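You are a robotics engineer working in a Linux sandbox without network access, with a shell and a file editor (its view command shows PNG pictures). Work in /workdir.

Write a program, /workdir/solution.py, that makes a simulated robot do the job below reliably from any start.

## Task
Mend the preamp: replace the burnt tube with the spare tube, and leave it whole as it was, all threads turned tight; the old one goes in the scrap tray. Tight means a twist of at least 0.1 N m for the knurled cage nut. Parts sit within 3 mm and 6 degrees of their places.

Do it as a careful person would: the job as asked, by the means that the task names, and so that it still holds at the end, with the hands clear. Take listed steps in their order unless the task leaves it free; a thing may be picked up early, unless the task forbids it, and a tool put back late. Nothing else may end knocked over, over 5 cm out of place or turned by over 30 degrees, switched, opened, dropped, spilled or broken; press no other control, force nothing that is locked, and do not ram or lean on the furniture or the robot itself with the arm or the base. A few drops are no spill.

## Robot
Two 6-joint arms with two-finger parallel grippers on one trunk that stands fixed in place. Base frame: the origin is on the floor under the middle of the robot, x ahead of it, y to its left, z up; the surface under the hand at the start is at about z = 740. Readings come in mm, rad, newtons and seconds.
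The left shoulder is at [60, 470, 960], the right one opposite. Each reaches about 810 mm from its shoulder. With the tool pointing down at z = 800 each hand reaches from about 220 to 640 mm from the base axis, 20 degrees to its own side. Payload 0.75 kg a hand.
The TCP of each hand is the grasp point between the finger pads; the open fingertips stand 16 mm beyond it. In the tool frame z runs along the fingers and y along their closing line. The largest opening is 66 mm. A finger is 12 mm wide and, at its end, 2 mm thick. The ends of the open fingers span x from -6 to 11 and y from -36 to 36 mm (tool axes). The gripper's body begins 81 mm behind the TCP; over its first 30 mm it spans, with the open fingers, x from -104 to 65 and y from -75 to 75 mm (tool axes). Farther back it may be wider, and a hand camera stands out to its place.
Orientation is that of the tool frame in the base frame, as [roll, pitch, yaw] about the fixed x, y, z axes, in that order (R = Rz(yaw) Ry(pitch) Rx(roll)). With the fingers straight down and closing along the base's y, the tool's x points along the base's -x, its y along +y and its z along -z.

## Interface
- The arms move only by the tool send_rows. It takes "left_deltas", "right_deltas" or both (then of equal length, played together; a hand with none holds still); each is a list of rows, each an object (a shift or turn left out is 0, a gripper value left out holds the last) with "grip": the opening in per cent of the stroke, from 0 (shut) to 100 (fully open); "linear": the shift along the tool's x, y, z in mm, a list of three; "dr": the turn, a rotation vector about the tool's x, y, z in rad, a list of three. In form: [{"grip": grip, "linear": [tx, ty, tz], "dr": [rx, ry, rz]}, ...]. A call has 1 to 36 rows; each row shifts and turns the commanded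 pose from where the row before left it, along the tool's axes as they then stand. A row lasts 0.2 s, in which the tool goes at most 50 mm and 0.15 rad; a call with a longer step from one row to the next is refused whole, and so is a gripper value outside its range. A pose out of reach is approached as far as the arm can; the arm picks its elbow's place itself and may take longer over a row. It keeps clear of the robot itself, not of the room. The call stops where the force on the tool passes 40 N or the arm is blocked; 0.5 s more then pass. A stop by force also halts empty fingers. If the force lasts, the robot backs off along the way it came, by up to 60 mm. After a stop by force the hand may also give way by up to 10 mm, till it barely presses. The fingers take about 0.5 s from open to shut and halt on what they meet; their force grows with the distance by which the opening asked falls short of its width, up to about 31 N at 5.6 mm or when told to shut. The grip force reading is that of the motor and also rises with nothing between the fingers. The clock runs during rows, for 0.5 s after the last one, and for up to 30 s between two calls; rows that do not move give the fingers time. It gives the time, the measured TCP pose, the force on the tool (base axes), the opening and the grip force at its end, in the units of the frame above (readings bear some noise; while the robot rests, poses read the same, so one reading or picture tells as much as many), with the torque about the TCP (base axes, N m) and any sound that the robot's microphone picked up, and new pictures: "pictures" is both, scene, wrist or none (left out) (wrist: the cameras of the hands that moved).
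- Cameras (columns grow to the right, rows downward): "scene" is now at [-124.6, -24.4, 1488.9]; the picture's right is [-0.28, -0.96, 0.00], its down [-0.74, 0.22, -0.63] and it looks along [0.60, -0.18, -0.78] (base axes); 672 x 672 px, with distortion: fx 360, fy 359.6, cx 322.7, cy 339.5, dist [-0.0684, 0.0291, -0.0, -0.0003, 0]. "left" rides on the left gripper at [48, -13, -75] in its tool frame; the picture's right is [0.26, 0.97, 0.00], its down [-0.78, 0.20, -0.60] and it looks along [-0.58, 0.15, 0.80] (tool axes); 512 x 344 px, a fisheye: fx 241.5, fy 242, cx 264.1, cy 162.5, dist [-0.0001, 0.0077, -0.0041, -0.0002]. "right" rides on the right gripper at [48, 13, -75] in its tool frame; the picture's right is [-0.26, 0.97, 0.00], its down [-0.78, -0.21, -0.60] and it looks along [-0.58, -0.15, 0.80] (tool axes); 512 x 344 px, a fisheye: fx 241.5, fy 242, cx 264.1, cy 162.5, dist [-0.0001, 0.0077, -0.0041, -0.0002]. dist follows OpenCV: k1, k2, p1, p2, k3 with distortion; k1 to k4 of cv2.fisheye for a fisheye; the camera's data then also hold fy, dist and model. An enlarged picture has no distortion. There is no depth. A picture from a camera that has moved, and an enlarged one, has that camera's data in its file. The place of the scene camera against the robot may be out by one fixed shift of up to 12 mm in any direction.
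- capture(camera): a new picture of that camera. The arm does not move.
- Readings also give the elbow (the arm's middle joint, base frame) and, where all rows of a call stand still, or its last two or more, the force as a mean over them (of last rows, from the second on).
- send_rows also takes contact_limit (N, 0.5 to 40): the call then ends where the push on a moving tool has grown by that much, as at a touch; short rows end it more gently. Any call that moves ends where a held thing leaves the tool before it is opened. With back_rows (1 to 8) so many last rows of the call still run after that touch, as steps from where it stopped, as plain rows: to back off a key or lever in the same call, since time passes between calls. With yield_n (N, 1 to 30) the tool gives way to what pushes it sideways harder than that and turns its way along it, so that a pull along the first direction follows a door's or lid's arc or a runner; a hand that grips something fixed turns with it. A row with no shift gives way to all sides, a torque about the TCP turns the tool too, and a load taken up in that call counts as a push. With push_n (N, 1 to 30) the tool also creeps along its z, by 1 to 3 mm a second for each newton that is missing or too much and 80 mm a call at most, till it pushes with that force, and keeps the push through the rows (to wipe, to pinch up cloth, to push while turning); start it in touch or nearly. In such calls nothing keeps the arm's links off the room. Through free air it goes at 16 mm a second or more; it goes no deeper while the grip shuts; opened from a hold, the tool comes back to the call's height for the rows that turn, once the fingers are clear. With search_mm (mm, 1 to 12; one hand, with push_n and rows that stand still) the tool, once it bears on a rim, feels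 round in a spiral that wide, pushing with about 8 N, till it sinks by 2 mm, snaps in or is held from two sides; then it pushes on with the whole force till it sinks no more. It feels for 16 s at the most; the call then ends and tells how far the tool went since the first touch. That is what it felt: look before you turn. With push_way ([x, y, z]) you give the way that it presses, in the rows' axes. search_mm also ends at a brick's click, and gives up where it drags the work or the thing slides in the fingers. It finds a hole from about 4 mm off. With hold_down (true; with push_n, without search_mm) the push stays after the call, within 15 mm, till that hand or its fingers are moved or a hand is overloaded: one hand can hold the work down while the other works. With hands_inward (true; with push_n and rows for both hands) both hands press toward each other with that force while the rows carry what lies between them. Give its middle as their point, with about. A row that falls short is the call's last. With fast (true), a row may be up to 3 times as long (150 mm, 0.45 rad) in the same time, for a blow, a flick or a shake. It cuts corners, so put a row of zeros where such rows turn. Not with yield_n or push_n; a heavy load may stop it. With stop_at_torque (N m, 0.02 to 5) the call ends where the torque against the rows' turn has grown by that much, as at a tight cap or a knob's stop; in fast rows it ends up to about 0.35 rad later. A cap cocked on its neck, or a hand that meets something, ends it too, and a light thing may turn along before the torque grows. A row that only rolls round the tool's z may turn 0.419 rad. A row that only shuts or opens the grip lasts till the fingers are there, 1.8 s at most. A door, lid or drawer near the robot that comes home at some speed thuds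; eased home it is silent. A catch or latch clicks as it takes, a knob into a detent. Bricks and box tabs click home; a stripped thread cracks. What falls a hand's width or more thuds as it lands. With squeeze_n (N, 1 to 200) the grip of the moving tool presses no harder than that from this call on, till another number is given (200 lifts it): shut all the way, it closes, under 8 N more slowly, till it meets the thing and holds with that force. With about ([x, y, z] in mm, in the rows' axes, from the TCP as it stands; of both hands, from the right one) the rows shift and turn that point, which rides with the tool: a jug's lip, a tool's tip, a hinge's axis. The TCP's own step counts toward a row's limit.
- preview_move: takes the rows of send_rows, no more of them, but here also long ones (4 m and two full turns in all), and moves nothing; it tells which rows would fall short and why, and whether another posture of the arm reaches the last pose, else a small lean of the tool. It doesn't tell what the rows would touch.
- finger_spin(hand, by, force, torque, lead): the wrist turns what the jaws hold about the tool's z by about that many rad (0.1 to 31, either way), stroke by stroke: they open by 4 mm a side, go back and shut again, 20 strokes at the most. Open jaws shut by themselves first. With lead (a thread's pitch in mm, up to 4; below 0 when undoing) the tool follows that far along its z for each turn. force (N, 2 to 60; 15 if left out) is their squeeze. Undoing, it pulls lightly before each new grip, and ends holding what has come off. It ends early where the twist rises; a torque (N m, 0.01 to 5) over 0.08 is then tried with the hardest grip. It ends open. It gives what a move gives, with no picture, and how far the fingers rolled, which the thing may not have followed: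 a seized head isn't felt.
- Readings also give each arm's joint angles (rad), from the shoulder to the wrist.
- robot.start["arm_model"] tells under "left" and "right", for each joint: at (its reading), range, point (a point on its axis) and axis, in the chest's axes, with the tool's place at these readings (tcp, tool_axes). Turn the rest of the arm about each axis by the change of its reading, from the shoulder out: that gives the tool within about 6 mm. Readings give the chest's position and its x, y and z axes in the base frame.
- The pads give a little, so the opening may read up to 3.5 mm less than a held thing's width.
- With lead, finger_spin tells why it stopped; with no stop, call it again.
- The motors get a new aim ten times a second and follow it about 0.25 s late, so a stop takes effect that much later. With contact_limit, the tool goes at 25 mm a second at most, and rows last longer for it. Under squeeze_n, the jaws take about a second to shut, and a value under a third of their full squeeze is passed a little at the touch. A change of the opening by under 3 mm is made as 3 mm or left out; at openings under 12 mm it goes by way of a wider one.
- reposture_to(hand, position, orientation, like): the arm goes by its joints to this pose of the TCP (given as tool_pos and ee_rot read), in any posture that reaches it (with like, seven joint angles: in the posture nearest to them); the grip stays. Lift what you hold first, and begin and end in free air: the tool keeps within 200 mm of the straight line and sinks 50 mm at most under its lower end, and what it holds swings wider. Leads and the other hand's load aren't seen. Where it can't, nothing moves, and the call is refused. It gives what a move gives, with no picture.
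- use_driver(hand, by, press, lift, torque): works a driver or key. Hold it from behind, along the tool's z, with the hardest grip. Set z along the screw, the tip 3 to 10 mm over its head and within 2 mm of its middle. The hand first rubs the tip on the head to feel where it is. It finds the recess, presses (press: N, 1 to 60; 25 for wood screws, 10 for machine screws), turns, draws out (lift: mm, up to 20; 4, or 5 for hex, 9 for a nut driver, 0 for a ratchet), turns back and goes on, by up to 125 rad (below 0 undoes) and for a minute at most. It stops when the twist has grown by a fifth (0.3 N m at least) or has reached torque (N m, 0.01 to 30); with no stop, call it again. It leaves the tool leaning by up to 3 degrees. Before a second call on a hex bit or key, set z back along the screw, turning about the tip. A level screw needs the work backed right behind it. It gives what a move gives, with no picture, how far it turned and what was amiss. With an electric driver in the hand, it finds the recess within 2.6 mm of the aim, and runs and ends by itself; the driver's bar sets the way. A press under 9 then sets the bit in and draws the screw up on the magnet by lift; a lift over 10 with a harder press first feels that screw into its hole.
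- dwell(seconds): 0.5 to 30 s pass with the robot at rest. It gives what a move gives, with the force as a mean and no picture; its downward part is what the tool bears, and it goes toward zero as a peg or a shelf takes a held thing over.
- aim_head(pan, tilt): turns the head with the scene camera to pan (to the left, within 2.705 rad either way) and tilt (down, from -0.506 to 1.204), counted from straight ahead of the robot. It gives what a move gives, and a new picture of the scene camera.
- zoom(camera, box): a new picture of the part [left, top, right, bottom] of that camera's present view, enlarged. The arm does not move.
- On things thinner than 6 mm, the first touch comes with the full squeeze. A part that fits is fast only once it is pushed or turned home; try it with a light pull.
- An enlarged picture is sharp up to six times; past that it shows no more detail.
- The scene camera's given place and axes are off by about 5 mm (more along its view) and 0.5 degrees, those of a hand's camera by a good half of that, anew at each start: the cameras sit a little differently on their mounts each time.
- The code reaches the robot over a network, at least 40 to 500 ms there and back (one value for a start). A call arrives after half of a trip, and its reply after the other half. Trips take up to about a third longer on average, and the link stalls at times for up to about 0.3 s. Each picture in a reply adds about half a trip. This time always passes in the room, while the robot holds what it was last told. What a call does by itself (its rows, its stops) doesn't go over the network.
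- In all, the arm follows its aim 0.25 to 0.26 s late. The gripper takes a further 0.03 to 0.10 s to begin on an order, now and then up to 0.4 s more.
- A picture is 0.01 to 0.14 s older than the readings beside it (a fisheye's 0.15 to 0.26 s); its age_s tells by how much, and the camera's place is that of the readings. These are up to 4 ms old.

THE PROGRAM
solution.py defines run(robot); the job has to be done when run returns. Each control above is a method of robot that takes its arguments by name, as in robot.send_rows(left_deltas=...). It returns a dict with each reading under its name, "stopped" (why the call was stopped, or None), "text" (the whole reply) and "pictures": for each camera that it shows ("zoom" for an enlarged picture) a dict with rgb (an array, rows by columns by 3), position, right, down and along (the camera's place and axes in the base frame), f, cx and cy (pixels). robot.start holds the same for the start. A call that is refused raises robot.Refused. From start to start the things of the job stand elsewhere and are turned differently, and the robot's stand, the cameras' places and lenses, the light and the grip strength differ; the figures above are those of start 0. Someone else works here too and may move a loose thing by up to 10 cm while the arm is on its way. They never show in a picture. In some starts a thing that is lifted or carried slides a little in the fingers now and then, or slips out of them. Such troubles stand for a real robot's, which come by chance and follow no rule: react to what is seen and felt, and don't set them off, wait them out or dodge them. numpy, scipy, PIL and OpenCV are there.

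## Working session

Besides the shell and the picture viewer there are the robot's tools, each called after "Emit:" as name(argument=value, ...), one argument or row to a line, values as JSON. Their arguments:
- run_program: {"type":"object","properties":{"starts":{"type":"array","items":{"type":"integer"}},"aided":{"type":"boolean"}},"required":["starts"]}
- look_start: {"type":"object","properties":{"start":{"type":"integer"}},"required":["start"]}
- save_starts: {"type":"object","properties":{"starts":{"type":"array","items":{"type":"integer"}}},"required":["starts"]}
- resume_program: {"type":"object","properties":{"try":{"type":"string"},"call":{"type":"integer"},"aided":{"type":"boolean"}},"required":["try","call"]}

Start 0 reads:
time: 0.0
left_tool_pos: [285.6, 52.1, 1079.5]
left_ee_rot: [3.129, -0.007, -3.141]
left_wrist_force: [1.2, 0.2, -0.1]
left_ft_torque: [0.02, 0.01, -0.03]
left_grip_width: 65.9
left_grip_force: 0.0
left_joint angles: [1.075, 0.466, 0.0, 0.841, 0.0, 1.848, 1.075]
left_elbow: [149.0, 304.0, 1201.0]
right_tool_pos: [302.6, -184.9, 1078.7]
right_ee_rot: [-3.135, -0.005, -3.14]
right_wrist_force: [-1.0, 0.6, 0.5]
right_ft_torque: [0.02, 0.04, -0.04]
right_grip_width: 65.9
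right_grip_force: 0.0
right_joint angles: [0.866, 0.058, 0.0, 1.438, 0.0, 1.653, 0.864]
right_elbow: [110.1, -411.9, 1256.2]
chest position: [-0.0, 0.1, 960.1]
chest axes: [[1.0, 0.0, 0.0], [0.0, 1.0, 0.0], [0.0, 0.0, 1.0]]
head pan, tilt: [-0.288, 0.888]
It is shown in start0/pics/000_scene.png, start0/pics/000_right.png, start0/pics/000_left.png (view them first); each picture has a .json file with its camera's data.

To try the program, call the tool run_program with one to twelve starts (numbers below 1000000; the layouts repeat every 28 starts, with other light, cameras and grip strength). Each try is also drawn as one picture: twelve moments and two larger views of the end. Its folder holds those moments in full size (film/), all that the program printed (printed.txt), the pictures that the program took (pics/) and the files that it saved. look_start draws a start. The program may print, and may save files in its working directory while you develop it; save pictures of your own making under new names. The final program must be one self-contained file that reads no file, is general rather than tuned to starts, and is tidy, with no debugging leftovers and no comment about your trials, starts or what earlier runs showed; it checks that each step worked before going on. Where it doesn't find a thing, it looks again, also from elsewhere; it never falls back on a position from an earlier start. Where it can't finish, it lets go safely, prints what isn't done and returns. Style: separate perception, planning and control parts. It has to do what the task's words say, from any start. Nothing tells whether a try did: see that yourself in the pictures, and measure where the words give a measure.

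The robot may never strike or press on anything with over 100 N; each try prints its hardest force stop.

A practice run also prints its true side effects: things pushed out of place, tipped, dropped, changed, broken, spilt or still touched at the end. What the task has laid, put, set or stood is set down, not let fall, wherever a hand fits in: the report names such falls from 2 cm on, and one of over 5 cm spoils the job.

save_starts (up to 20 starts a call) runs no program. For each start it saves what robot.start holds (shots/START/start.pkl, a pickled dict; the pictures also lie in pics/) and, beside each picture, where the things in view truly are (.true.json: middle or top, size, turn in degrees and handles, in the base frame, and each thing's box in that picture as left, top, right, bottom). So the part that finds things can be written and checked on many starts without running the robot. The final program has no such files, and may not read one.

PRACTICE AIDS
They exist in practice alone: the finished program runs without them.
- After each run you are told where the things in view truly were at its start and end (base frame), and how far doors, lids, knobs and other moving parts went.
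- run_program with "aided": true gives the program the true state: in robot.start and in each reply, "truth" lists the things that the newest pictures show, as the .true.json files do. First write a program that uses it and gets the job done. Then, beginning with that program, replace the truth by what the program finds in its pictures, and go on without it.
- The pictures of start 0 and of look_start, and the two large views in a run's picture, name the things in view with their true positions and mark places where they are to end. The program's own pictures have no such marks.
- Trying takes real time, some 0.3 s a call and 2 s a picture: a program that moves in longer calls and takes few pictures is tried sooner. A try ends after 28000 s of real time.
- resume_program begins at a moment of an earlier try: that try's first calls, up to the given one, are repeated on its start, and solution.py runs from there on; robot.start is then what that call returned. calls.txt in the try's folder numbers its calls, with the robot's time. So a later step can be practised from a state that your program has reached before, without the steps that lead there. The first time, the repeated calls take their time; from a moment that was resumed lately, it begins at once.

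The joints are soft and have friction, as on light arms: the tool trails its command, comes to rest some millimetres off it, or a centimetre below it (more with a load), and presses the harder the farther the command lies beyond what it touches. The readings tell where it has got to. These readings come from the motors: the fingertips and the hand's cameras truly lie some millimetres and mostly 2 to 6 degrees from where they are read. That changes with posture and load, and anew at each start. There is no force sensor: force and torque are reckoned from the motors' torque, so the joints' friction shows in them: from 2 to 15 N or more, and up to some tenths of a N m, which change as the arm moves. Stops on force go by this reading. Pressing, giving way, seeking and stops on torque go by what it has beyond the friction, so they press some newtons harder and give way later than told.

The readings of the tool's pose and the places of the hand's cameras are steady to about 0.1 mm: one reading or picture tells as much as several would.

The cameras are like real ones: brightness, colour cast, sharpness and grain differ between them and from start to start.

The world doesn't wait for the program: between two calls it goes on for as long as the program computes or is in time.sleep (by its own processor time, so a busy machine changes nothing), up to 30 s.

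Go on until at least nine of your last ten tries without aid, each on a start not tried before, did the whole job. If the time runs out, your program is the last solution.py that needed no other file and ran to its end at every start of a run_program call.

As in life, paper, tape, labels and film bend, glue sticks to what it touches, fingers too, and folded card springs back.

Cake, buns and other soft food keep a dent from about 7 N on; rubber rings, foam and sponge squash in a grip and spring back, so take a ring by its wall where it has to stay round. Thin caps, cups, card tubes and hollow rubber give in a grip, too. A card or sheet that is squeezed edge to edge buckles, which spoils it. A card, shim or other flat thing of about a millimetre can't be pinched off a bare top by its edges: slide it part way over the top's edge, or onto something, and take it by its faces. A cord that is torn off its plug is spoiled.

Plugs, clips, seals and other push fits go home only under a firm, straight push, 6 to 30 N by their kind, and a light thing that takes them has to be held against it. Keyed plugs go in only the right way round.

```bash
cd /workdir; ls -laR . | head -50; for f in start0/pics/*.json; do echo $f; cat $f; echo; done; nproc; free -g; python3 -c "import cv2, scipy, numpy; print(cv2.__version__, scipy.__version__, numpy.__version__)"; python3 --version
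```

```text
.:
total 16
drwxr-xr-x  4 agent agent 4096 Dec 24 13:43 .
drwxr-xr-x 22 root  root  4096 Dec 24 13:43 ..
drwxr-xr-x  2 agent agent 4096 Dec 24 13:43 pics
drwxr-xr-x  3 agent agent 4096 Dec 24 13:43 start0

./pics:
total 8
drwxr-xr-x 2 agent agent 4096 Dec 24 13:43 .
drwxr-xr-x 4 agent agent 4096 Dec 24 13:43 ..

./start0:
total 12
drwxr-xr-x 3 agent agent 4096 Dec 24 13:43 .
drwxr-xr-x 4 agent agent 4096 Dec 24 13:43 ..
drwxr-xr-x 2 agent agent 4096 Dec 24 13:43 pics

./start0/pics:
total 1036
drwxr-xr-x 2 agent agent   4096 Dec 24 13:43 .
drwxr-xr-x 3 agent agent   4096 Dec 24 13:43 ..
-rw-r--r-- 1 agent agent    272 Jan  1  1970 000_left.json
-rw-r--r-- 1 agent agent 251903 Jan  1  1970 000_left.png
-rw-r--r-- 1 agent agent    277 Jan  1  1970 000_right.json
-rw-r--r-- 1 agent agent 216821 Jan  1  1970 000_right.png
-rw-r--r-- 1 agent agent    274 Jan  1  1970 000_scene.json
-rw-r--r-- 1 agent agent 569013 Jan  1  1970 000_scene.png
start0/pics/000_left.json
{"position": [238.4, 39.3, 1154.9], "right": [-0.2555, 0.9667, 0.0138], "down": [0.7801, 0.1976, 0.5935], "along": [0.571, 0.1623, -0.8047], "f": 241.5, "cx": 264.1, "cy": 162.5, "fy": 242.0, "dist": [-0.0001, 0.0077, -0.0041, -0.0002], "model": "fisheye", "age_s": 0.234}
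start0/pics/000_right.json
{"position": [254.2, -171.7, 1153.1], "right": [0.2555, 0.9667, -0.0084], "down": [0.7787, -0.2007, 0.5943], "along": [0.5729, -0.1583, -0.8042], "f": 241.5, "cx": 264.1, "cy": 162.5, "fy": 242.0, "dist": [-0.0001, 0.0077, -0.0041, -0.0002], "model": "fisheye", "age_s": 0.197}
start0/pics/000_scene.json
{"position": [-124.6, -24.4, 1488.9], "right": [-0.2847, -0.9586, 0.0], "down": [-0.744, 0.2209, -0.6306], "along": [0.6045, -0.1795, -0.7761], "f": 360.0, "cx": 322.7, "cy": 339.5, "fy": 359.6, "dist": [-0.0684, 0.0291, -0.0, -0.0003, 0], "model": "radial", "age_s": 0.122}
2
               total        used        free      shared  buff/cache   available
Mem:               3           0           3           0           0           3
Swap:              0           0           0
4.12.0 1.16.1 2.3.5
Python 3.13.15
```

View /workdir/start0/pics/000_scene.png

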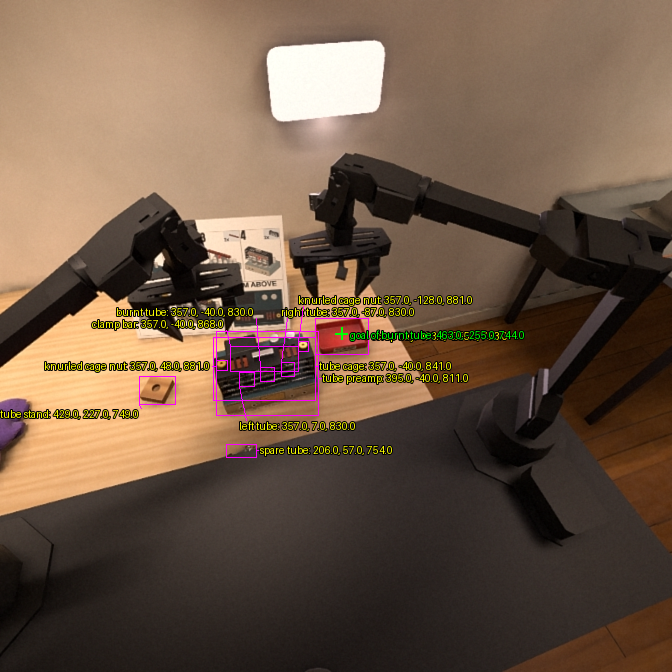

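View /workdir/start0/pics/000_right.png

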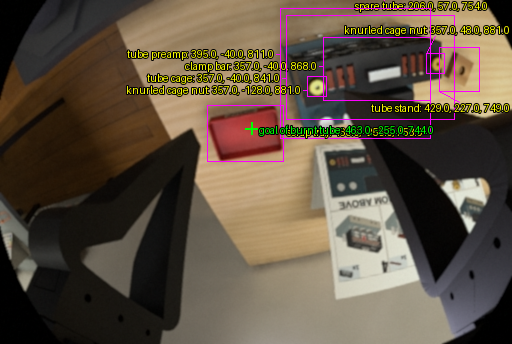

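View /workdir/start0/pics/000_left.png

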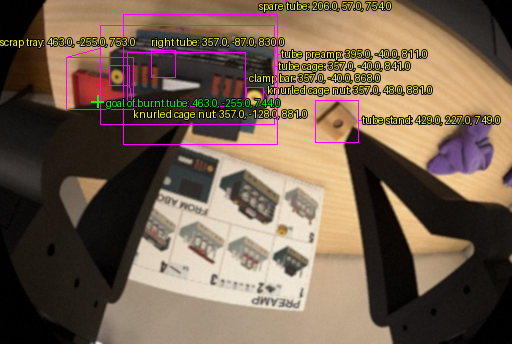

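Emit:
save_starts(
  starts=[0,1,2,3,4,5,6,7,8,9,10,11,12,13],
)

```text
shots/0: start.pkl, pics/000_scene.true.json, pics/000_right.true.json, pics/000_left.true.json
shots/1: start.pkl, pics/000_scene.true.json, pics/000_right.true.json, pics/000_left.true.json
shots/2: start.pkl, pics/000_scene.true.json, pics/000_right.true.json, pics/000_left.true.json
shots/3: start.pkl, pics/000_scene.true.json, pics/000_right.true.json, pics/000_left.true.json
shots/4: start.pkl, pics/000_scene.true.json, pics/000_right.true.json, pics/000_left.true.json
shots/5: start.pkl, pics/000_scene.true.json, pics/000_right.true.json, pics/000_left.true.json
shots/6: start.pkl, pics/000_scene.true.json, pics/000_right.true.json, pics/000_left.true.json
shots/7: start.pkl, pics/000_scene.true.json, pics/000_right.true.json, pics/000_left.true.json
shots/8: start.pkl, pics/000_scene.true.json, pics/000_right.true.json, pics/000_left.true.json
shots/9: start.pkl, pics/000_scene.true.json, pics/000_right.true.json, pics/000_left.true.json
shots/10: start.pkl, pics/000_scene.true.json, pics/000_right.true.json, pics/000_left.true.json
shots/11: start.pkl, pics/000_scene.true.json, pics/000_right.true.json, pics/000_left.true.json
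shots/12: start.pkl, pics/000_scene.true.json, pics/000_right.true.json, pics/000_left.true.json
shots/13: start.pkl, pics/000_scene.true.json, pics/000_right.true.json, pics/000_left.true.json
```

Emit:
look_start(
  start=1,
)

```text
time: 0.0
left_tool_pos: [359.4, 214.5, 1038.5]
left_ee_rot: [3.135, -0.007, 3.14]
left_wrist_force: [0.4, 0.6, -0.7]
left_ft_torque: [0.01, 0.01, 0.02]
left_grip_width: 66.1
left_grip_force: 0.0
left_joint angles: [0.707, 0.124, 0.0, 1.489, 0.0, 1.541, 0.703]
left_elbow: [133.1, 408.0, 1250.0]
right_tool_pos: [266.7, -113.5, 1082.0]
right_ee_rot: [-3.131, -0.007, -3.14]
right_wrist_force: [0.8, 1.3, 0.6]
right_ft_torque: [-0.02, 0.01, 0.02]
right_grip_width: 66.1
right_grip_force: 0.0
right_joint angles: [1.045, 0.197, 0.0, 1.241, 0.0, 1.716, 1.042]
right_elbow: [119.0, -369.1, 1242.0]
chest position: [0.1, -0.2, 959.9]
chest axes: [[1.0, 0.0, 0.0], [0.0, 1.0, 0.0], [0.0, 0.0, 1.0]]
head pan, tilt: [0.262, 0.853]
pictures: runs/002_start1/pics/000_scene.png, runs/002_start1/pics/000_right.png, runs/002_start1/pics/000_left.png
```

```bash
cd /workdir; cat shots/0/pics/000_scene.true.json; echo; cat shots/1/pics/000_scene.true.json; echo; python3 -c "
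import pickle
d=pickle.load(open('shots/0/start.pkl','rb'))
for k,v in d.items():
    if k=='pictures':
        for c,p in v.items(): print(c,{a:(b if a!='rgb' else b.shape) for a,b in p.items()})
    else: print(k,repr(v))
"; ls -R shots/0
```

```text
{"time_s": 0.0, "things": [{"name": "clamp bar", "centre": [357.0, -40.0, 868.0], "size": [196.0, 24.0, 9.0], "yaw": -90.0, "tilt": 0, "foot_top_z": [863.0, 872.0], "box": [230, 346, 298, 371]}, {"name": "tube cage", "centre": [357.0, -40.0, 841.0], "size": [212.0, 56.0, 101.0], "yaw": -90.0, "tilt": 0, "foot_top_z": [791.0, 891.0], "box": [213, 337, 315, 400]}, {"name": "left tube", "centre": [357.0, 7.0, 830.0], "size": [29.0, 29.0, 77.0], "yaw": -90.0, "tilt": 0, "foot_top_z": [792.0, 869.0], "box": [239, 372, 254, 386]}, {"name": "spare tube", "centre": [206.0, 57.0, 754.0], "size": [29.0, 29.0, 77.0], "yaw": 8.0, "tilt": 91, "foot_top_z": [736.0, 771.0], "box": [226, 444, 256, 457]}, {"name": "right tube", "centre": [357.0, -87.0, 830.0], "size": [29.0, 29.0, 77.0], "yaw": -90.0, "tilt": 0, "foot_top_z": [792.0, 869.0], "box": [281, 362, 294, 376]}, {"name": "knurled cage nut", "centre": [357.0, 48.0, 881.0], "size": [20.0, 19.0, 12.0], "yaw": -90.0, "tilt": 0, "foot_top_z": [875.0, 887.0], "box": [216, 360, 227, 370]}, {"name": "knurled cage nut", "centre": [357.0, -128.0, 881.0], "size": [20.0, 19.0, 12.0], "yaw": -90.0, "tilt": 0, "foot_top_z": [875.0, 887.0], "box": [298, 341, 308, 351]}, {"name": "burnt tube", "centre": [357.0, -40.0, 830.0], "size": [29.0, 29.0, 77.0], "yaw": -90.0, "tilt": 0, "foot_top_z": [792.0, 869.0], "box": [260, 367, 274, 381]}, {"name": "scrap tray", "top": [463.0, -255.0, 744.0], "size": [124.0, 84.0], "yaw": -96.0}, {"name": "tube preamp", "centre": [395.0, -40.0, 811.0], "size": [220.0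, 156.0, 143.0], "yaw": -90.0, "tilt": 0, "foot_top_z": [740.0, 883.0], "box": [216, 331, 318, 415]}, {"name": "scrap tray", "centre": [463.0, -255.0, 753.0], "size": [130.0, 90.0, 26.0], "yaw": -96.0, "tilt": 0, "foot_top_z": [740.0, 766.0], "box": [315, 318, 368, 354]}, {"name": "tube stand", "centre": [429.0, 227.0, 749.0], "size": [60.0, 60.0, 18.0], "yaw": -117.0, "tilt": 0, "foot_top_z": [740.0, 758.0], "box": [139, 376, 175, 404]}]}
{"time_s": 0.0, "things": [{"name": "clamp bar", "centre": [407.0, 60.0, 868.0], "size": [196.0, 24.0, 9.0], "yaw": -90.0, "tilt": 0, "foot_top_z": [863.0, 872.0], "box": [331, 338, 393, 358]}, {"name": "tube cage", "centre": [407.0, 60.0, 841.0], "size": [212.0, 56.0, 101.0], "yaw": -90.0, "tilt": 0, "foot_top_z": [791.0, 891.0], "box": [316, 329, 409, 386]}, {"name": "left tube", "centre": [407.0, 107.0, 830.0], "size": [29.0, 29.0, 77.0], "yaw": -90.0, "tilt": 0, "foot_top_z": [792.0, 869.0], "box": [336, 344, 347, 365]}, {"name": "spare tube", "centre": [347.0, 368.0, 754.0], "size": [29.0, 29.0, 77.0], "yaw": -138.0, "tilt": 93, "foot_top_z": [732.0, 775.0], "box": [226, 360, 255, 377]}, {"name": "right tube", "centre": [407.0, 13.0, 830.0], "size": [29.0, 29.0, 77.0], "yaw": -90.0, "tilt": 0, "foot_top_z": [792.0, 869.0], "box": [373, 359, 386, 374]}, {"name": "knurled cage nut", "centre": [407.0, 148.0, 881.0], "size": [20.0, 19.0, 12.0], "yaw": -90.0, "tilt": 0, "foot_top_z": [875.0, 887.0], "box": [322, 332, 331, 341]}, {"name": "knurled cage nut", "centre": [407.0, -28.0, 881.0], "size": [20.0, 19.0, 12.0], "yaw": -90.0, "tilt": 0, "foot_top_z": [875.0, 887.0], "box": [396, 348, 406, 357]}, {"name": "burnt tube", "centre": [407.0, 60.0, 830.0], "size": [29.0, 29.0, 77.0], "yaw": -90.0, "tilt": 0, "foot_top_z": [792.0, 869.0],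 "box": [354, 355, 366, 369]}, {"name": "scrap tray", "top": [455.0, -174.0, 744.0], "size": [124.0, 84.0], "yaw": -77.0}, {"name": "tube stand", "centre": [418.0, 239.0, 749.0], "size": [60.0, 60.0, 18.0], "yaw": -53.0, "tilt": 0, "foot_top_z": [740.0, 758.0], "box": [280, 346, 308, 373]}, {"name": "tube preamp", "centre": [445.0, 60.0, 811.0], "size": [220.0, 156.0, 143.0], "yaw": -90.0, "tilt": 0, "foot_top_z": [740.0, 883.0], "box": [313, 321, 407, 401]}, {"name": "scrap tray", "centre": [455.0, -174.0, 753.0], "size": [130.0, 90.0, 26.0], "yaw": -77.0, "tilt": 0, "foot_top_z": [740.0, 766.0], "box": [422, 364, 479, 399]}, {"name": "preamp leaflet", "centre": [717.0, 111.0, 873.0], "size": [420.0, 193.0, 265.0], "yaw": -71.0, "tilt": 0, "foot_top_z": [740.0, 1005.0], "box": [294, 214, 441, 324]}]}
stopped None
text 'time: 0.0\nleft_tool_pos: [285.6, 52.1, 1079.5]\nleft_ee_rot: [3.129, -0.007, -3.141]\nleft_wrist_force: [1.2, 0.2, -0.1]\nleft_ft_torque: [0.02, 0.01, -0.03]\nleft_grip_width: 65.9\nleft_grip_force: 0.0\nleft_joint angles: [1.075, 0.466, 0.0, 0.841, 0.0, 1.848, 1.075]\nleft_elbow: [149.0, 304.0, 1201.0]\nright_tool_pos: [302.6, -184.9, 1078.7]\nright_ee_rot: [-3.135, -0.005, -3.14]\nright_wrist_force: [-1.0, 0.6, 0.5]\nright_ft_torque: [0.02, 0.04, -0.04]\nright_grip_width: 65.9\nright_grip_force: 0.0\nright_joint angles: [0.866, 0.058, 0.0, 1.438, 0.0, 1.653, 0.864]\nright_elbow: [110.1, -411.9, 1256.2]\nchest position: [-0.0, 0.1, 960.1]\nchest axes: [[1.0, 0.0, 0.0], [0.0, 1.0, 0.0], [0.0, 0.0, 1.0]]\nhead pan, tilt: [-0.288, 0.888]'
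time 0.0
left_tool_pos [285.6, 52.1, 1079.5]
left_ee_rot [3.129, -0.007, -3.141]
left_wrist_force [1.2, 0.2, -0.1]
left_ft_torque [0.02, 0.01, -0.03]
left_grip_width 65.9
left_grip_force 0.0
left_joint angles [1.075, 0.466, 0.0, 0.841, 0.0, 1.848, 1.075]
left_elbow [149.0, 304.0, 1201.0]
right_tool_pos [302.6, -184.9, 1078.7]
right_ee_rot [-3.135, -0.005, -3.14]
right_wrist_force [-1.0, 0.6, 0.5]
right_ft_torque [0.02, 0.04, -0.04]
right_grip_width 65.9
right_grip_force 0.0
right_joint angles [0.866, 0.058, 0.0, 1.438, 0.0, 1.653, 0.864]
right_elbow [110.1, -411.9, 1256.2]
chest position [-0.0, 0.1, 960.1]
chest axes [[1.0, 0.0, 0.0], [0.0, 1.0, 0.0], [0.0, 0.0, 1.0]]
head pan, tilt [-0.288, 0.888]
scene {'position': array([-124.6,  -24.4, 1488.9]), 'right': array([-0.2847, -0.9586,  0.    ]), 'down': array([-0.744 ,  0.2209, -0.6306]), 'along': array([ 0.6045, -0.1795, -0.7761]), 'f': 360.0, 'cx': 322.7, 'cy': 339.5, 'fy': 359.6, 'dist': array([-0.0684,  0.0291, -0.    , -0.0003,  0.    ]), 'model': 'radial', 'age_s': 0.122, 'rgb': (672, 672, 3)}
right {'position': array([ 254.2, -171.7, 1153.1]), 'right': array([ 0.2555,  0.9667, -0.0084]), 'down': array([ 0.7787, -0.2007,  0.5943]), 'along': array([ 0.5729, -0.1583, -0.8042]), 'f': 241.5, 'cx': 264.1, 'cy': 162.5, 'fy': 242.0, 'dist': array([-0.0001,  0.0077, -0.0041, -0.0002]), 'model': 'fisheye', 'age_s': 0.197, 'rgb': (344, 512, 3)}
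left {'position': array([ 238.4,   39.3, 1154.9]), 'right': array([-0.2555,  0.9667,  0.0138]), 'down': array([0.7801, 0.1976, 0.5935]), 'along': array([ 0.571 ,  0.1623, -0.8047]), 'f': 241.5, 'cx': 264.1, 'cy': 162.5, 'fy': 242.0, 'dist': array([-0.0001,  0.0077, -0.0041, -0.0002]), 'model': 'fisheye', 'age_s': 0.234, 'rgb': (344, 512, 3)}
arm_model {'left': {'at': [1.07565, 0.46635, 0.0, 0.84142, 0.00052, 1.84848, 1.07477], 'range': [[-3.05433, 3.05433], [-1.81514, 1.22173], [0.0, 0.0], [0.03491, 3.10669], [-3.05433, 3.05433], [-1.8326, 2.19911], [-3.05433, 3.05433]], 'point': [[60.0, 470.0, -48.1], [60.0, 470.0, 0.0], [60.0, 470.0, 0.0], [149.4, 304.5, 241.2], [241.1, 134.5, 293.1], [287.0, 49.6, 319.1], [286.2, 50.9, 214.4]], 'axis': [[0.0, 0.0, -1.0], [0.8799, 0.4751, 0.0], [0.0, 0.0, 0.0], [0.8799, 0.4751, 0.0], [-0.4588, 0.8497, -0.2599], [0.88, 0.475, -0.0005], [0.0075, -0.0128, 0.9999]], 'slides': [False, False, False, False, False, False, False], 'tcp': [285.6, 52.1, 119.4], 'tool_axes': [[-1.0, 0.0002, 0.0067], [0.0002, 0.9999, 0.0128], [-0.0067, 0.0128, -0.9999]]}, 'right': {'at': [0.86586, 0.0576, 0.0, 1.43902, -0.00017, 1.65335, 0.86394], 'range': [[-3.05433, 3.05433], [-1.81514, 1.22173], [0.0, 0.0], [0.03491, 3.10669], [-3.05433, 3.05433], [-1.8326, 2.19911], [-3.05433, 3.05433]], 'point': [[60.0, -470.0, -48.0], [60.0, -470.0, 0.0], [60.0, -470.0, 0.0], [109.7, -411.6, 296.1], [239.0, -259.7, 310.9], [303.6, -183.7, 318.3], [303.0, -184.4, 213.6]], 'axis': [[0.0, 0.0, 1.0], [-0.7616, 0.648, 0.0], [0.0, 0.0, 0.0], [-0.7616, 0.648, 0.0], [0.6463, 0.7595, 0.0741], [-0.7616, 0.6481, -0.0001], [-0.0053, -0.0064, -1.0]], 'slides': [False, False, False, False, False, False, False], 'tcp': [302.6, -185.0, 118.6], 'tool_axes': [[-1.0, -0.001, 0.0045], [-0.001, 1.0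, -0.0064], [-0.0045, -0.0064, -1.0]]}}
shots/0:
pics
start.pkl

shots/0/pics:
000_left.json
000_left.png
000_left.true.json
000_right.json
000_right.png
000_right.true.json
000_scene.json
000_scene.png
000_scene.true.json
```

View /workdir/runs/002_start1/pics/000_scene.png

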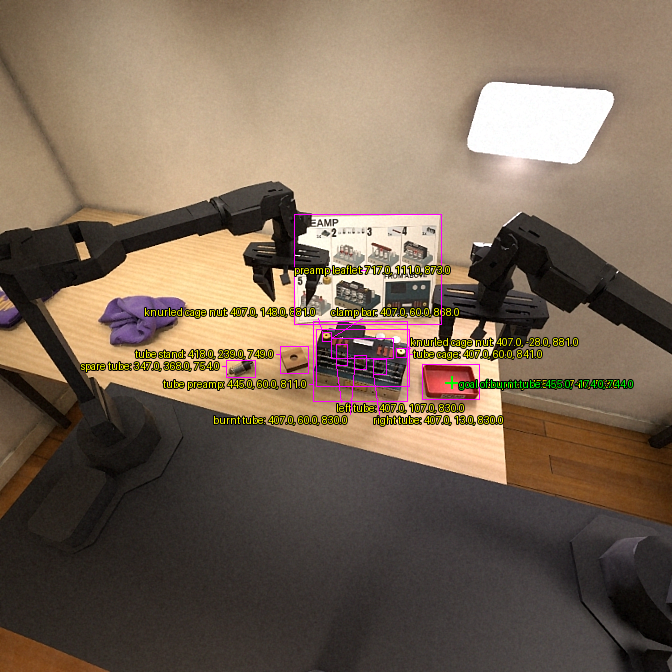

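```bash
cd /workdir; python3 -c "
import json,pickle
for s in range(14):
    th={}
    for c in ['scene','left','right']:
        for t in json.load(open(f'shots/{s}/pics/000_{c}.true.json'))['things']:
            if 'centre' in t: th.setdefault(t['name'],t)
    d=pickle.load(open(f'shots/{s}/start.pkl','rb'))
    print(s, d['left_tool_pos'], d['right_tool_pos'], d['head pan, tilt'],d['chest position'])
    for n in th:
        if n in ('left tube','right tube','clamp bar','knurled cage nut','tube cage'): continue
        t=th[n]; print('   ',n,t['centre'],t['size'],t['yaw'],t['tilt'])
"
cat > solution.py <<'E'
from PIL import Image
def run(robot):
    r=robot.send_rows(left_deltas=[{"linear":[10,30,0]}]*6, right_deltas=[{"linear":[10,-30,0]}]*6, pictures="scene")
    print(r['text'])
    for i,b in enumerate([(290,205,450,335),(290,205,370,285),(365,205,445,285),(290,255,370,335),(365,255,445,335),(305,305,417,417),(215,325,327,400)]):
        r=robot.zoom(camera="scene",box=list(b))
        print(r['text'])
        print({k:(v if k!='rgb' else v.shape) for k,v in r['pictures']['zoom'].items()})
E
```

```text
0 [285.6, 52.1, 1079.5] [302.6, -184.9, 1078.7] [-0.288, 0.888] [-0.0, 0.1, 960.1]
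    spare tube [206.0, 57.0, 754.0] [29.0, 29.0, 77.0] 8.0 91
    burnt tube [357.0, -40.0, 830.0] [29.0, 29.0, 77.0] -90.0 0
    tube preamp [395.0, -40.0, 811.0] [220.0, 156.0, 143.0] -90.0 0
    scrap tray [463.0, -255.0, 753.0] [130.0, 90.0, 26.0] -96.0 0
    tube stand [429.0, 227.0, 749.0] [60.0, 60.0, 18.0] -117.0 0
1 [359.4, 214.5, 1038.5] [266.7, -113.5, 1082.0] [0.262, 0.853] [0.1, -0.2, 959.9]
    spare tube [347.0, 368.0, 754.0] [29.0, 29.0, 77.0] -138.0 93
    burnt tube [407.0, 60.0, 830.0] [29.0, 29.0, 77.0] -90.0 0
    tube stand [418.0, 239.0, 749.0] [60.0, 60.0, 18.0] -53.0 0
    tube preamp [445.0, 60.0, 811.0] [220.0, 156.0, 143.0] -90.0 0
    scrap tray [455.0, -174.0, 753.0] [130.0, 90.0, 26.0] -77.0 0
    preamp leaflet [717.0, 111.0, 873.0] [420.0, 193.0, 265.0] -71.0 0
2 [306.4, 177.5, 1097.7] [269.5, -107.2, 1061.4] [0.058, 0.634] [0.1, 0.1, 960.0]
    spare tube [441.0, 367.0, 754.0] [29.0, 29.0, 77.0] 161.0 93
    burnt tube [457.0, 60.0, 830.0] [29.0, 29.0, 77.0] -90.0 0
    tube stand [424.0, 235.0, 749.0] [60.0, 60.0, 18.0] -60.0 0
    scrap tray [490.0, -153.0, 753.0] [130.0, 90.0, 26.0] -123.0 0
    tube preamp [495.0, 60.0, 811.0] [220.0, 156.0, 143.0] -90.0 0
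3 [330.6, 128.0, 1037.7] [320.1, -151.7, 1037.8] [-0.162, 0.855] [0.1, 0.0, 959.9]
    spare tube [347.0, 63.0, 754.0] [29.0, 29.0, 77.0] -9.0 93
    burnt tube [457.0, 60.0, 830.0] [29.0, 29.0, 77.0] -90.0 0
    scrap tray [424.0, -205.0, 753.0] [130.0, 90.0, 26.0] -52.0 0
    tube stand [298.0, 246.0, 749.0] [60.0, 60.0, 18.0] -87.0 0
    tube preamp [495.0, 60.0, 811.0] [220.0, 156.0, 143.0] -90.0 0
    preamp leaflet [733.0, 116.0, 873.0] [420.0, 193.0, 265.0] -96.0 0
4 [271.0, 104.0, 1103.7] [268.5, -110.1, 1078.2] [-0.115, 0.937] [0.0, 0.0, 960.1]
    spare tube [543.0, 279.0, 754.0] [29.0, 29.0, 77.0] 82.0 93
    burnt tube [407.0, 60.0, 830.0] [29.0, 29.0, 77.0] -90.0 0
    scrap tray [383.0, -178.0, 753.0] [130.0, 90.0, 26.0] -68.0 0
    tube stand [309.0, 214.0, 749.0] [60.0, 60.0, 18.0] -88.0 0
    tube preamp [445.0, 60.0, 811.0] [220.0, 156.0, 143.0] -90.0 0
5 [314.8, 162.7, 1038.3] [325.0, -140.7, 1038.1] [-0.075, 1.07] [0.2, -0.0, 959.9]
    spare tube [298.0, 188.0, 754.0] [29.0, 29.0, 77.0] -137.0 93
    burnt tube [407.0, 60.0, 830.0] [29.0, 29.0, 77.0] -90.0 0
    scrap tray [410.0, -167.0, 753.0] [130.0, 90.0, 26.0] -86.0 0
    tube preamp [445.0, 60.0, 811.0] [220.0, 156.0, 143.0] -90.0 0
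    tube stand [421.0, 244.0, 749.0] [60.0, 60.0, 18.0] -77.0 0
    preamp leaflet [678.0, 165.0, 873.0] [420.0, 193.0, 265.0] -91.0 0
6 [341.4, 95.7, 1037.0] [359.5, -214.6, 1059.8] [-0.213, 0.799] [-0.0, 0.0, 960.0]
    spare tube [301.0, -60.0, 754.0] [29.0, 29.0, 77.0] -73.0 93
    burnt tube [457.0, -40.0, 830.0] [29.0, 29.0, 77.0] -90.0 0
    scrap tray [430.0, -237.0, 753.0] [130.0, 90.0, 26.0] -85.0 0
    tube stand [430.0, 232.0, 749.0] [60.0, 60.0, 18.0] -105.0 0
    tube preamp [495.0, -40.0, 811.0] [220.0, 156.0, 143.0] -90.0 0
7 [332.5, 121.9, 1037.5] [264.1, -119.8, 1072.4] [-0.3, 1.073] [0.0, -0.0, 960.1]
    spare tube [325.0, 94.0, 754.0] [29.0, 29.0, 77.0] 169.0 93
    burnt tube [407.0, 10.0, 830.0] [29.0, 29.0, 77.0] -90.0 0
    tube preamp [445.0, 10.0, 811.0] [220.0, 156.0, 143.0] -90.0 0
    tube stand [348.0, 245.0, 749.0] [60.0, 60.0, 18.0] -67.0 0
    scrap tray [412.0, -220.0, 753.0] [130.0, 90.0, 26.0] -93.0 0
    preamp leaflet [693.0, 41.0, 873.0] [420.0, 193.0, 265.0] -100.0 0
8 [361.4, 211.0, 1038.1] [348.0, -64.9, 1036.3] [0.201, 1.047] [-0.2, 0.1, 960.0]
    spare tube [368.0, 334.0, 754.0] [29.0, 29.0, 77.0] 16.0 93
    burnt tube [457.0, 110.0, 830.0] [29.0, 29.0, 77.0] -90.0 0
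    tube preamp [495.0, 110.0, 811.0] [220.0, 156.0, 143.0] -90.0 0
    tube stand [488.0, 321.0, 749.0] [60.0, 60.0, 18.0] -52.0 0
    scrap tray [588.0, -146.0, 753.0] [130.0, 90.0, 26.0] -74.0 0
    preamp leaflet [752.0, 198.0, 873.0] [420.0, 193.0, 265.0] -96.0 0
9 [299.5, 188.5, 1089.7] [347.1, -69.1, 1036.3] [0.201, 0.766] [-0.0, -0.0, 960.0]
    spare tube [351.0, 93.0, 754.0] [29.0, 29.0, 77.0] -54.0 93
    burnt tube [457.0, 110.0, 830.0] [29.0, 29.0, 77.0] -90.0 0
    scrap tray [401.0, -108.0, 753.0] [130.0, 90.0, 26.0] -129.0 0
    tube preamp [495.0, 110.0, 811.0] [220.0, 156.0, 143.0] -90.0 0
    tube stand [330.0, 312.0, 749.0] [60.0, 60.0, 18.0] -103.0 0
10 [266.8, 115.4, 1096.5] [338.1, -106.7, 1037.6] [-0.019, 1.011] [-0.0, -0.2, 960.0]
    spare tube [414.0, 244.0, 754.0] [29.0, 29.0, 77.0] 113.0 93
    burnt tube [407.0, 60.0, 830.0] [29.0, 29.0, 77.0] -90.0 0
    scrap tray [363.0, -147.0, 753.0] [130.0, 90.0, 26.0] -179.0 0
    tube preamp [445.0, 60.0, 811.0] [220.0, 156.0, 143.0] -90.0 0
    preamp leaflet [699.0, 3.0, 873.0] [420.0, 193.0, 265.0] -96.0 0
    tube stand [418.0, 342.0, 749.0] [60.0, 60.0, 18.0] -71.0 0
11 [332.9, 121.6, 1037.7] [324.7, -141.6, 1037.9] [-0.009, 1.018] [-0.1, 0.0, 960.1]
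    spare tube [252.0, 81.0, 754.0] [29.0, 29.0, 77.0] 55.0 93
    burnt tube [357.0, 10.0, 830.0] [29.0, 29.0, 77.0] -90.0 0
    tube preamp [395.0, 10.0, 811.0] [220.0, 156.0, 143.0] -90.0 0
    tube stand [412.0, 209.0, 749.0] [60.0, 60.0, 18.0] -89.0 0
    scrap tray [432.0, -233.0, 753.0] [130.0, 90.0, 26.0] -92.0 0
    preamp leaflet [660.0, 22.0, 873.0] [420.0, 193.0, 265.0] -105.0 0
12 [281.7, 215.0, 1143.4] [349.6, -56.6, 1036.6] [0.26, 1.056] [0.0, -0.0, 960.1]
    spare tube [316.0, 297.0, 754.0] [29.0, 29.0, 77.0] -110.0 93
    burnt tube [457.0, 160.0, 830.0] [29.0, 29.0, 77.0] -90.0 0
    scrap tray [460.0, -67.0, 753.0] [130.0, 90.0, 26.0] -92.0 0
    tube preamp [495.0, 160.0, 811.0] [220.0, 156.0, 143.0] -90.0 0
    tube stand [424.0, 347.0, 749.0] [60.0, 60.0, 18.0] -111.0 0
13 [338.4, 246.7, 1069.5] [336.4, -108.6, 1038.0] [0.079, 1.056] [-0.0, -0.0, 959.9]
    spare tube [420.0, 335.0, 754.0] [29.0, 29.0, 77.0] 129.0 93
    burnt tube [457.0, 110.0, 830.0] [29.0, 29.0, 77.0] -90.0 0
    scrap tray [418.0, -140.0, 753.0] [130.0, 90.0, 26.0] -62.0 0
    tube stand [302.0, 199.0, 749.0] [60.0, 60.0, 18.0] -91.0 0
    tube preamp [495.0, 110.0, 811.0] [220.0, 156.0, 143.0] -90.0 0
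```

Emit:
run_program(
  starts=[1],
  aided=true,
)

```text
start 1: the program ran to its end; ended at 5 s after 8 calls; force stops 0; side effects: none; picture: runs/003_start1/film.png
truly, at the start (base frame, mm): clamp bar middle [407.0, 60.0, 868.0], turned -90.0 degrees; tube cage middle [407.0, 60.0, 841.0], turned -90.0 degrees; left tube middle [407.0, 107.0, 830.0], turned -90.0 degrees; spare tube middle [347.0, 368.0, 754.0], turned -138.0 degrees; right tube middle [407.0, 13.0, 830.0], turned -90.0 degrees; knurled cage nut middle [407.0, 148.0, 881.0], turned -90.0 degrees; knurled cage nut middle [407.0, -28.0, 881.0], turned -90.0 degrees; burnt tube middle [407.0, 60.0, 830.0], turned -90.0 degrees; scrap tray top [455.0, -174.0, 744.0], turned -77.0 degrees; tube stand middle [418.0, 239.0, 749.0], turned -53.0 degrees; tube preamp middle [445.0, 60.0, 811.0], turned -90.0 degrees; scrap tray middle [455.0, -174.0, 753.0], turned -77.0 degrees; preamp leaflet middle [717.0, 111.0, 873.0], turned -71.0 degrees
truly, at the end (base frame, mm): clamp bar middle [407.0, 60.0, 868.0], turned -90.0 degrees; tube cage middle [407.0, 60.0, 841.0], turned -90.0 degrees; left tube middle [407.0, 107.0, 830.0], turned -90.0 degrees; spare tube middle [347.0, 368.0, 754.0], turned -138.0 degrees; right tube middle [407.0, 13.0, 830.0], turned -90.0 degrees; knurled cage nut middle [407.0, 148.0, 881.0], turned -90.0 degrees; knurled cage nut middle [407.0, -28.0, 881.0], turned -90.0 degrees; burnt tube middle [407.0, 60.0, 830.0], turned -90.0 degrees; scrap tray top [455.0, -174.0, 744.0], turned -77.0 degrees; tube stand middle [418.0, 239.0, 749.0], turned -53.0 degrees; scrap tray middle [455.0, -174.0, 753.0], turned -77.0 degrees; tube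 preamp middle [445.0, 60.0, 811.0], turned -90.0 degrees
p_force: 0.1
right_joint angles: [0.88, -0.408, 0.0, 1.883, 0.002, 1.677, 0.876]
right_elbow: [19.0, -520.1, 1259.3]
left joints allow a turn about the tool's z of: [3.316, -2.618]
right joints allow a turn about the tool's z of: [2.094, -3.84]
chest position: [0.1, -0.2, 959.9]
chest axes: [[1.0, 0.0, 0.0], [0.0, 1.0, 0.0], [0.0, 0.0, 1.0]]
head pan, tilt: [0.262, 0.853]
4.13 times; it has an f, cx and cy of its own
{'position': array([-121.9,   22.8, 1491.8]), 'right': array([ 0.2592, -0.9658,  0.    ]), 'down': array([-0.7283, -0.1955, -0.6568]), 'along': array([ 0.6343,  0.1702, -0.7541]), 'f': 1435.0, 'cx': 136.4, 'cy': 628.5, 'age_s': 0.121, 'rgb': (672, 672, 3)}
8.25 times; it has an f, cx and cy of its own
{'position': array([-121.8,   22.8, 1491.8]), 'right': array([ 0.2592, -0.9658,  0.    ]), 'down': array([-0.7283, -0.1955, -0.6568]), 'along': array([ 0.6343,  0.1702, -0.7541]), 'f': 2863.9, 'cx': 274.9, 'cy': 1122.8, 'age_s': 0.106, 'rgb': (672, 672, 3)}
8.16 times; it has an f, cx and cy of its own
{'position': array([-121.8,   22.8, 1491.8]), 'right': array([ 0.2592, -0.9658,  0.    ]), 'down': array([-0.7283, -0.1955, -0.6568]), 'along': array([ 0.6343,  0.1702, -0.7541]), 'f': 2833.4, 'cx': -344.7, 'cy': 1118.0, 'age_s': 0.113, 'rgb': (672, 672, 3)}
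8.34 times; it has an f, cx and cy of its own
{'position': array([-121.8,   22.8, 1491.8]), 'right': array([ 0.2592, -0.9658,  0.    ]), 'down': array([-0.7283, -0.1955, -0.6568]), 'along': array([ 0.6343,  0.1702, -0.7541]), 'f': 2898.2, 'cx': 274.5, 'cy': 709.2, 'age_s': 0.107, 'rgb': (672, 672, 3)}
8.25 times; it has an f, cx and cy of its own
{'position': array([-121.8,   22.8, 1491.8]), 'right': array([ 0.2592, -0.9658,  0.    ]), 'down': array([-0.7283, -0.1955, -0.6568]), 'along': array([ 0.6343,  0.1702, -0.7541]), 'f': 2863.9, 'cx': -349.1, 'cy': 707.3, 'age_s': 0.125, 'rgb': (672, 672, 3)}
5.95 times; it has an f, cx and cy of its own
{'position': array([-121.8,   22.8, 1491.8]), 'right': array([ 0.2592, -0.9658,  0.    ]), 'down': array([-0.7283, -0.1955, -0.6568]), 'along': array([ 0.6343,  0.1702, -0.7541]), 'f': 2066.2, 'cx': 106.0, 'cy': 206.4, 'age_s': 0.119, 'rgb': (672, 672, 3)}
5.95 times; it has an f, cx and cy of its own
{'position': array([-121.8,   22.8, 1491.8]), 'right': array([ 0.2592, -0.9658,  0.    ]), 'down': array([-0.7283, -0.1955, -0.6568]), 'along': array([ 0.6343,  0.1702, -0.7541]), 'f': 2067.8, 'cx': 646.3, 'cy': 197.7, 'age_s': 0.127, 'rgb': (672, 672, 3)}
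```

```bash
cd /workdir; ls -R runs/003_start1; cat runs/003_start1/calls.txt; head -30 runs/003_start1/printed.txt
```

```text
runs/003_start1:
calls.txt
film
film.png
pics
printed.txt
solution.py

runs/003_start1/film:
00_0s.png
01_0s.png
02_0s.png
03_2s.png
04_2s.png
05_2s.png
06_2s.png
07_2s.png
08_2s.png
09_5s.png
10_5s.png
11_5s.png

runs/003_start1/pics:
000_left.json
000_left.png
000_right.json
000_right.png
000_scene.json
000_scene.png
001_scene.json
001_scene.png
002_zoom.json
002_zoom.png
003_zoom.json
003_zoom.png
004_zoom.json
004_zoom.png
005_zoom.json
005_zoom.png
006_zoom.json
006_zoom.png
007_zoom.json
007_zoom.png
008_zoom.json
008_zoom.png
1 1.9 s send_rows
2 2.2 s zoom
3 2.5 s zoom
4 2.9 s zoom
5 3.2 s zoom
6 3.6 s zoom
7 4.0 s zoom
8 4.3 s zoom
time: 1.9
left_tool_pos: [303.5, 390.6, 1039.8]
left_ee_rot: [3.142, -0.01, 3.14]
left_wrist_force: [11.4, -5.2, 3.7]
left_ft_torque: [-0.04, -0.37, -0.01]
left_grip_width: 66.1
left_grip_force: 0.1
left_joint angles: [0.312, -0.33, 0.0, 1.979, 0.003, 1.503, 0.309]
left_elbow: [21.2, 483.3, 1263.4]
right_tool_pos: [207.9, -291.2, 1088.3]
right_ee_rot: [-3.135, -0.005, -3.14]
right_wrist_force: [6.3, 8.6, 6.6]
right_ft_torque: [0.22, -0.24, -0.04]
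right_grip_width: 66.1
right_grip_force: 0.1
right_joint angles: [0.88, -0.408, 0.0, 1.883, 0.002, 1.677, 0.876]
right_elbow: [19.0, -520.1, 1259.3]
left joints allow a turn about the tool's z of: [3.316, -2.618]
right joints allow a turn about the tool's z of: [2.094, -3.84]
chest position: [0.1, -0.2, 959.9]
chest axes: [[1.0, 0.0, 0.0], [0.0, 1.0, 0.0], [0.0, 0.0, 1.0]]
head pan, tilt: [0.262, 0.853]
4.13 times; it has an f, cx and cy of its own
{'position': array([-121.9,   22.8, 1491.8]), 'right': array([ 0.2592, -0.9658,  0.    ]), 'down': array([-0.7283, -0.1955, -0.6568]), 'along': array([ 0.6343,  0.1702, -0.7541]), 'f': 1435.0, 'cx': 136.4, 'cy': 628.5, 'age_s': 0.121, 'rgb': (672, 672, 3)}
8.25 times; it has an f, cx and cy of its own
{'position': array([-121.8,   22.8, 1491.8]), 'right': array([ 0.2592, -0.9658,  0.    ]), 'down': array([-0.7283, -0.1955, -0.6568]), 'along': array([ 0.6343,  0.1702, -0.7541]), 'f': 2863.9, 'cx': 274.9, 'cy': 1122.8, 'age_s': 0.106, 'rgb': (672, 672, 3)}
8.16 times; it has an f, cx and cy of its own
{'position': array([-121.8,   22.8, 1491.8]), 'right': array([ 0.2592, -0.9658,  0.    ]), 'down': array([-0.7283, -0.1955, -0.6568]), 'along': array([ 0.6343,  0.1702, -0.7541]), 'f': 2833.4, 'cx': -344.7, 'cy': 1118.0, 'age_s': 0.113, 'rgb': (672, 672, 3)}
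8.34 times; it has an f, cx and cy of its own
{'position': array([-121.8,   22.8, 1491.8]), 'right': array([ 0.2592, -0.9658,  0.    ]), 'down': array([-0.7283, -0.1955, -0.6568]), 'along': array([ 0.6343,  0.1702, -0.7541]), 'f': 2898.2, 'cx': 274.5, 'cy': 709.2, 'age_s': 0.107, 'rgb': (672, 672, 3)}
```

View /workdir/runs/003_start1/film.png

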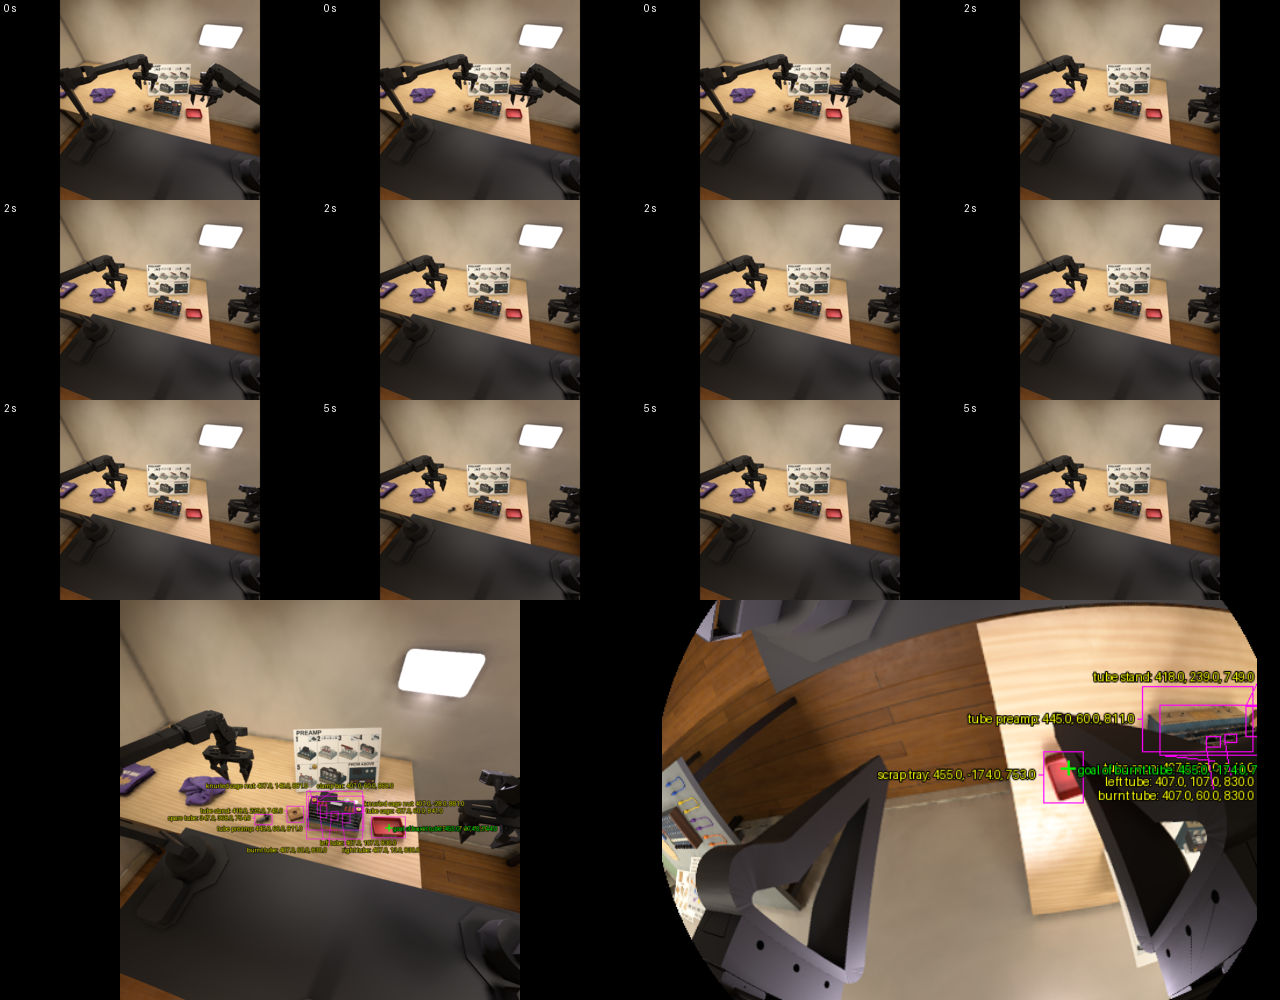

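View /workdir/runs/003_start1/pics/002_zoom.png

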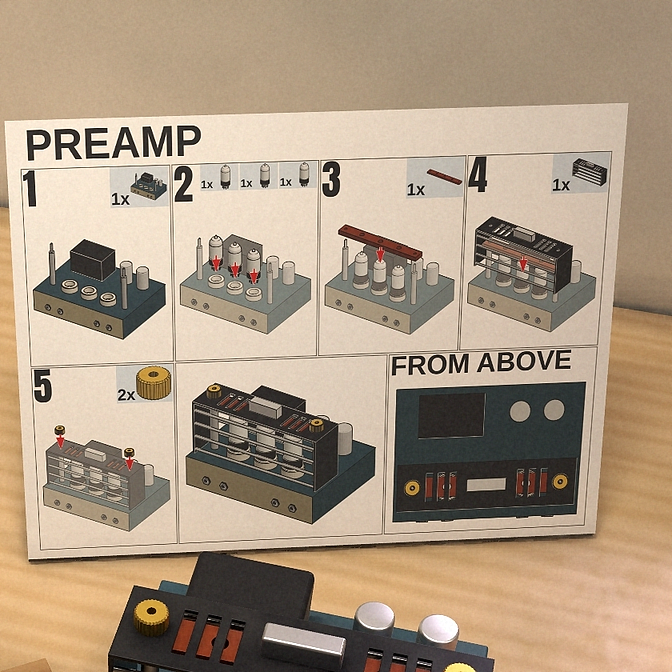

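View /workdir/runs/003_start1/pics/007_zoom.png

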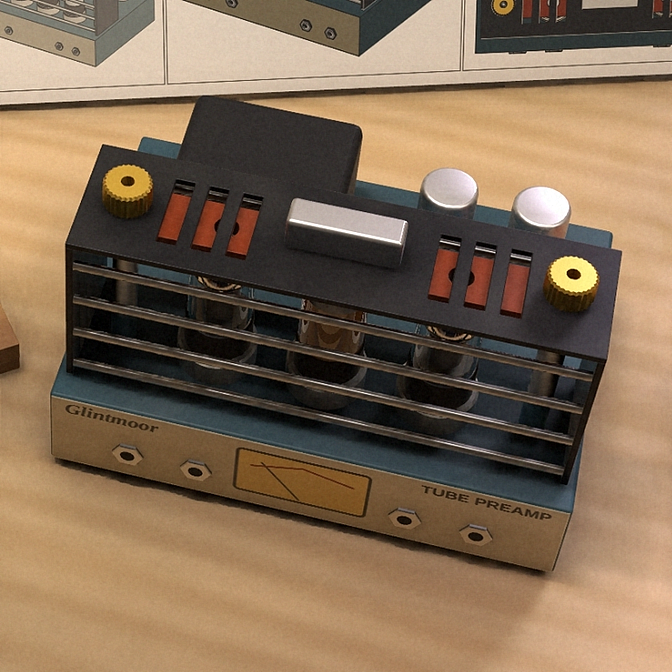

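View /workdir/runs/003_start1/pics/008_zoom.png

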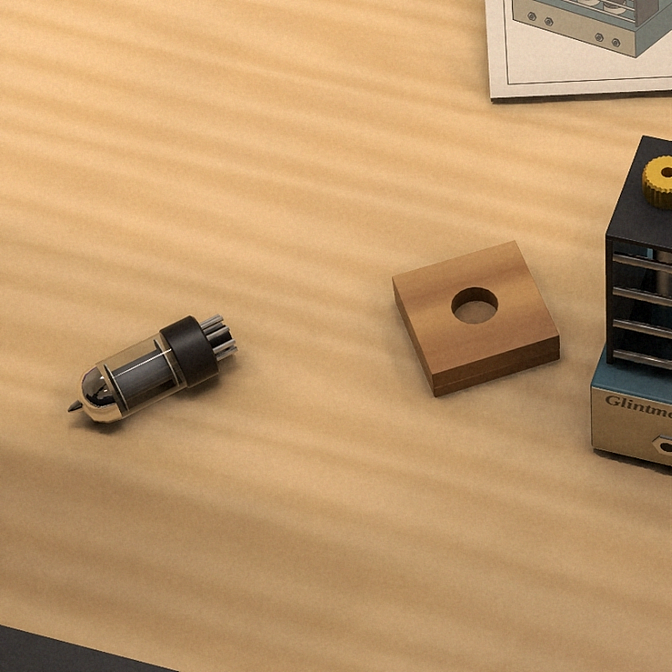

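```bash
cd /workdir; python3 -c "
from PIL import Image
im=Image.new('RGB',(1344,1344))
for i,n in enumerate([3,4,5,6]):
    im.paste(Image.open(f'runs/003_start1/pics/00{n}_zoom.png'),((i%2)*672,(i//2)*672))
im.save('pics/leaf.png')"
```

```text
(no output)
```

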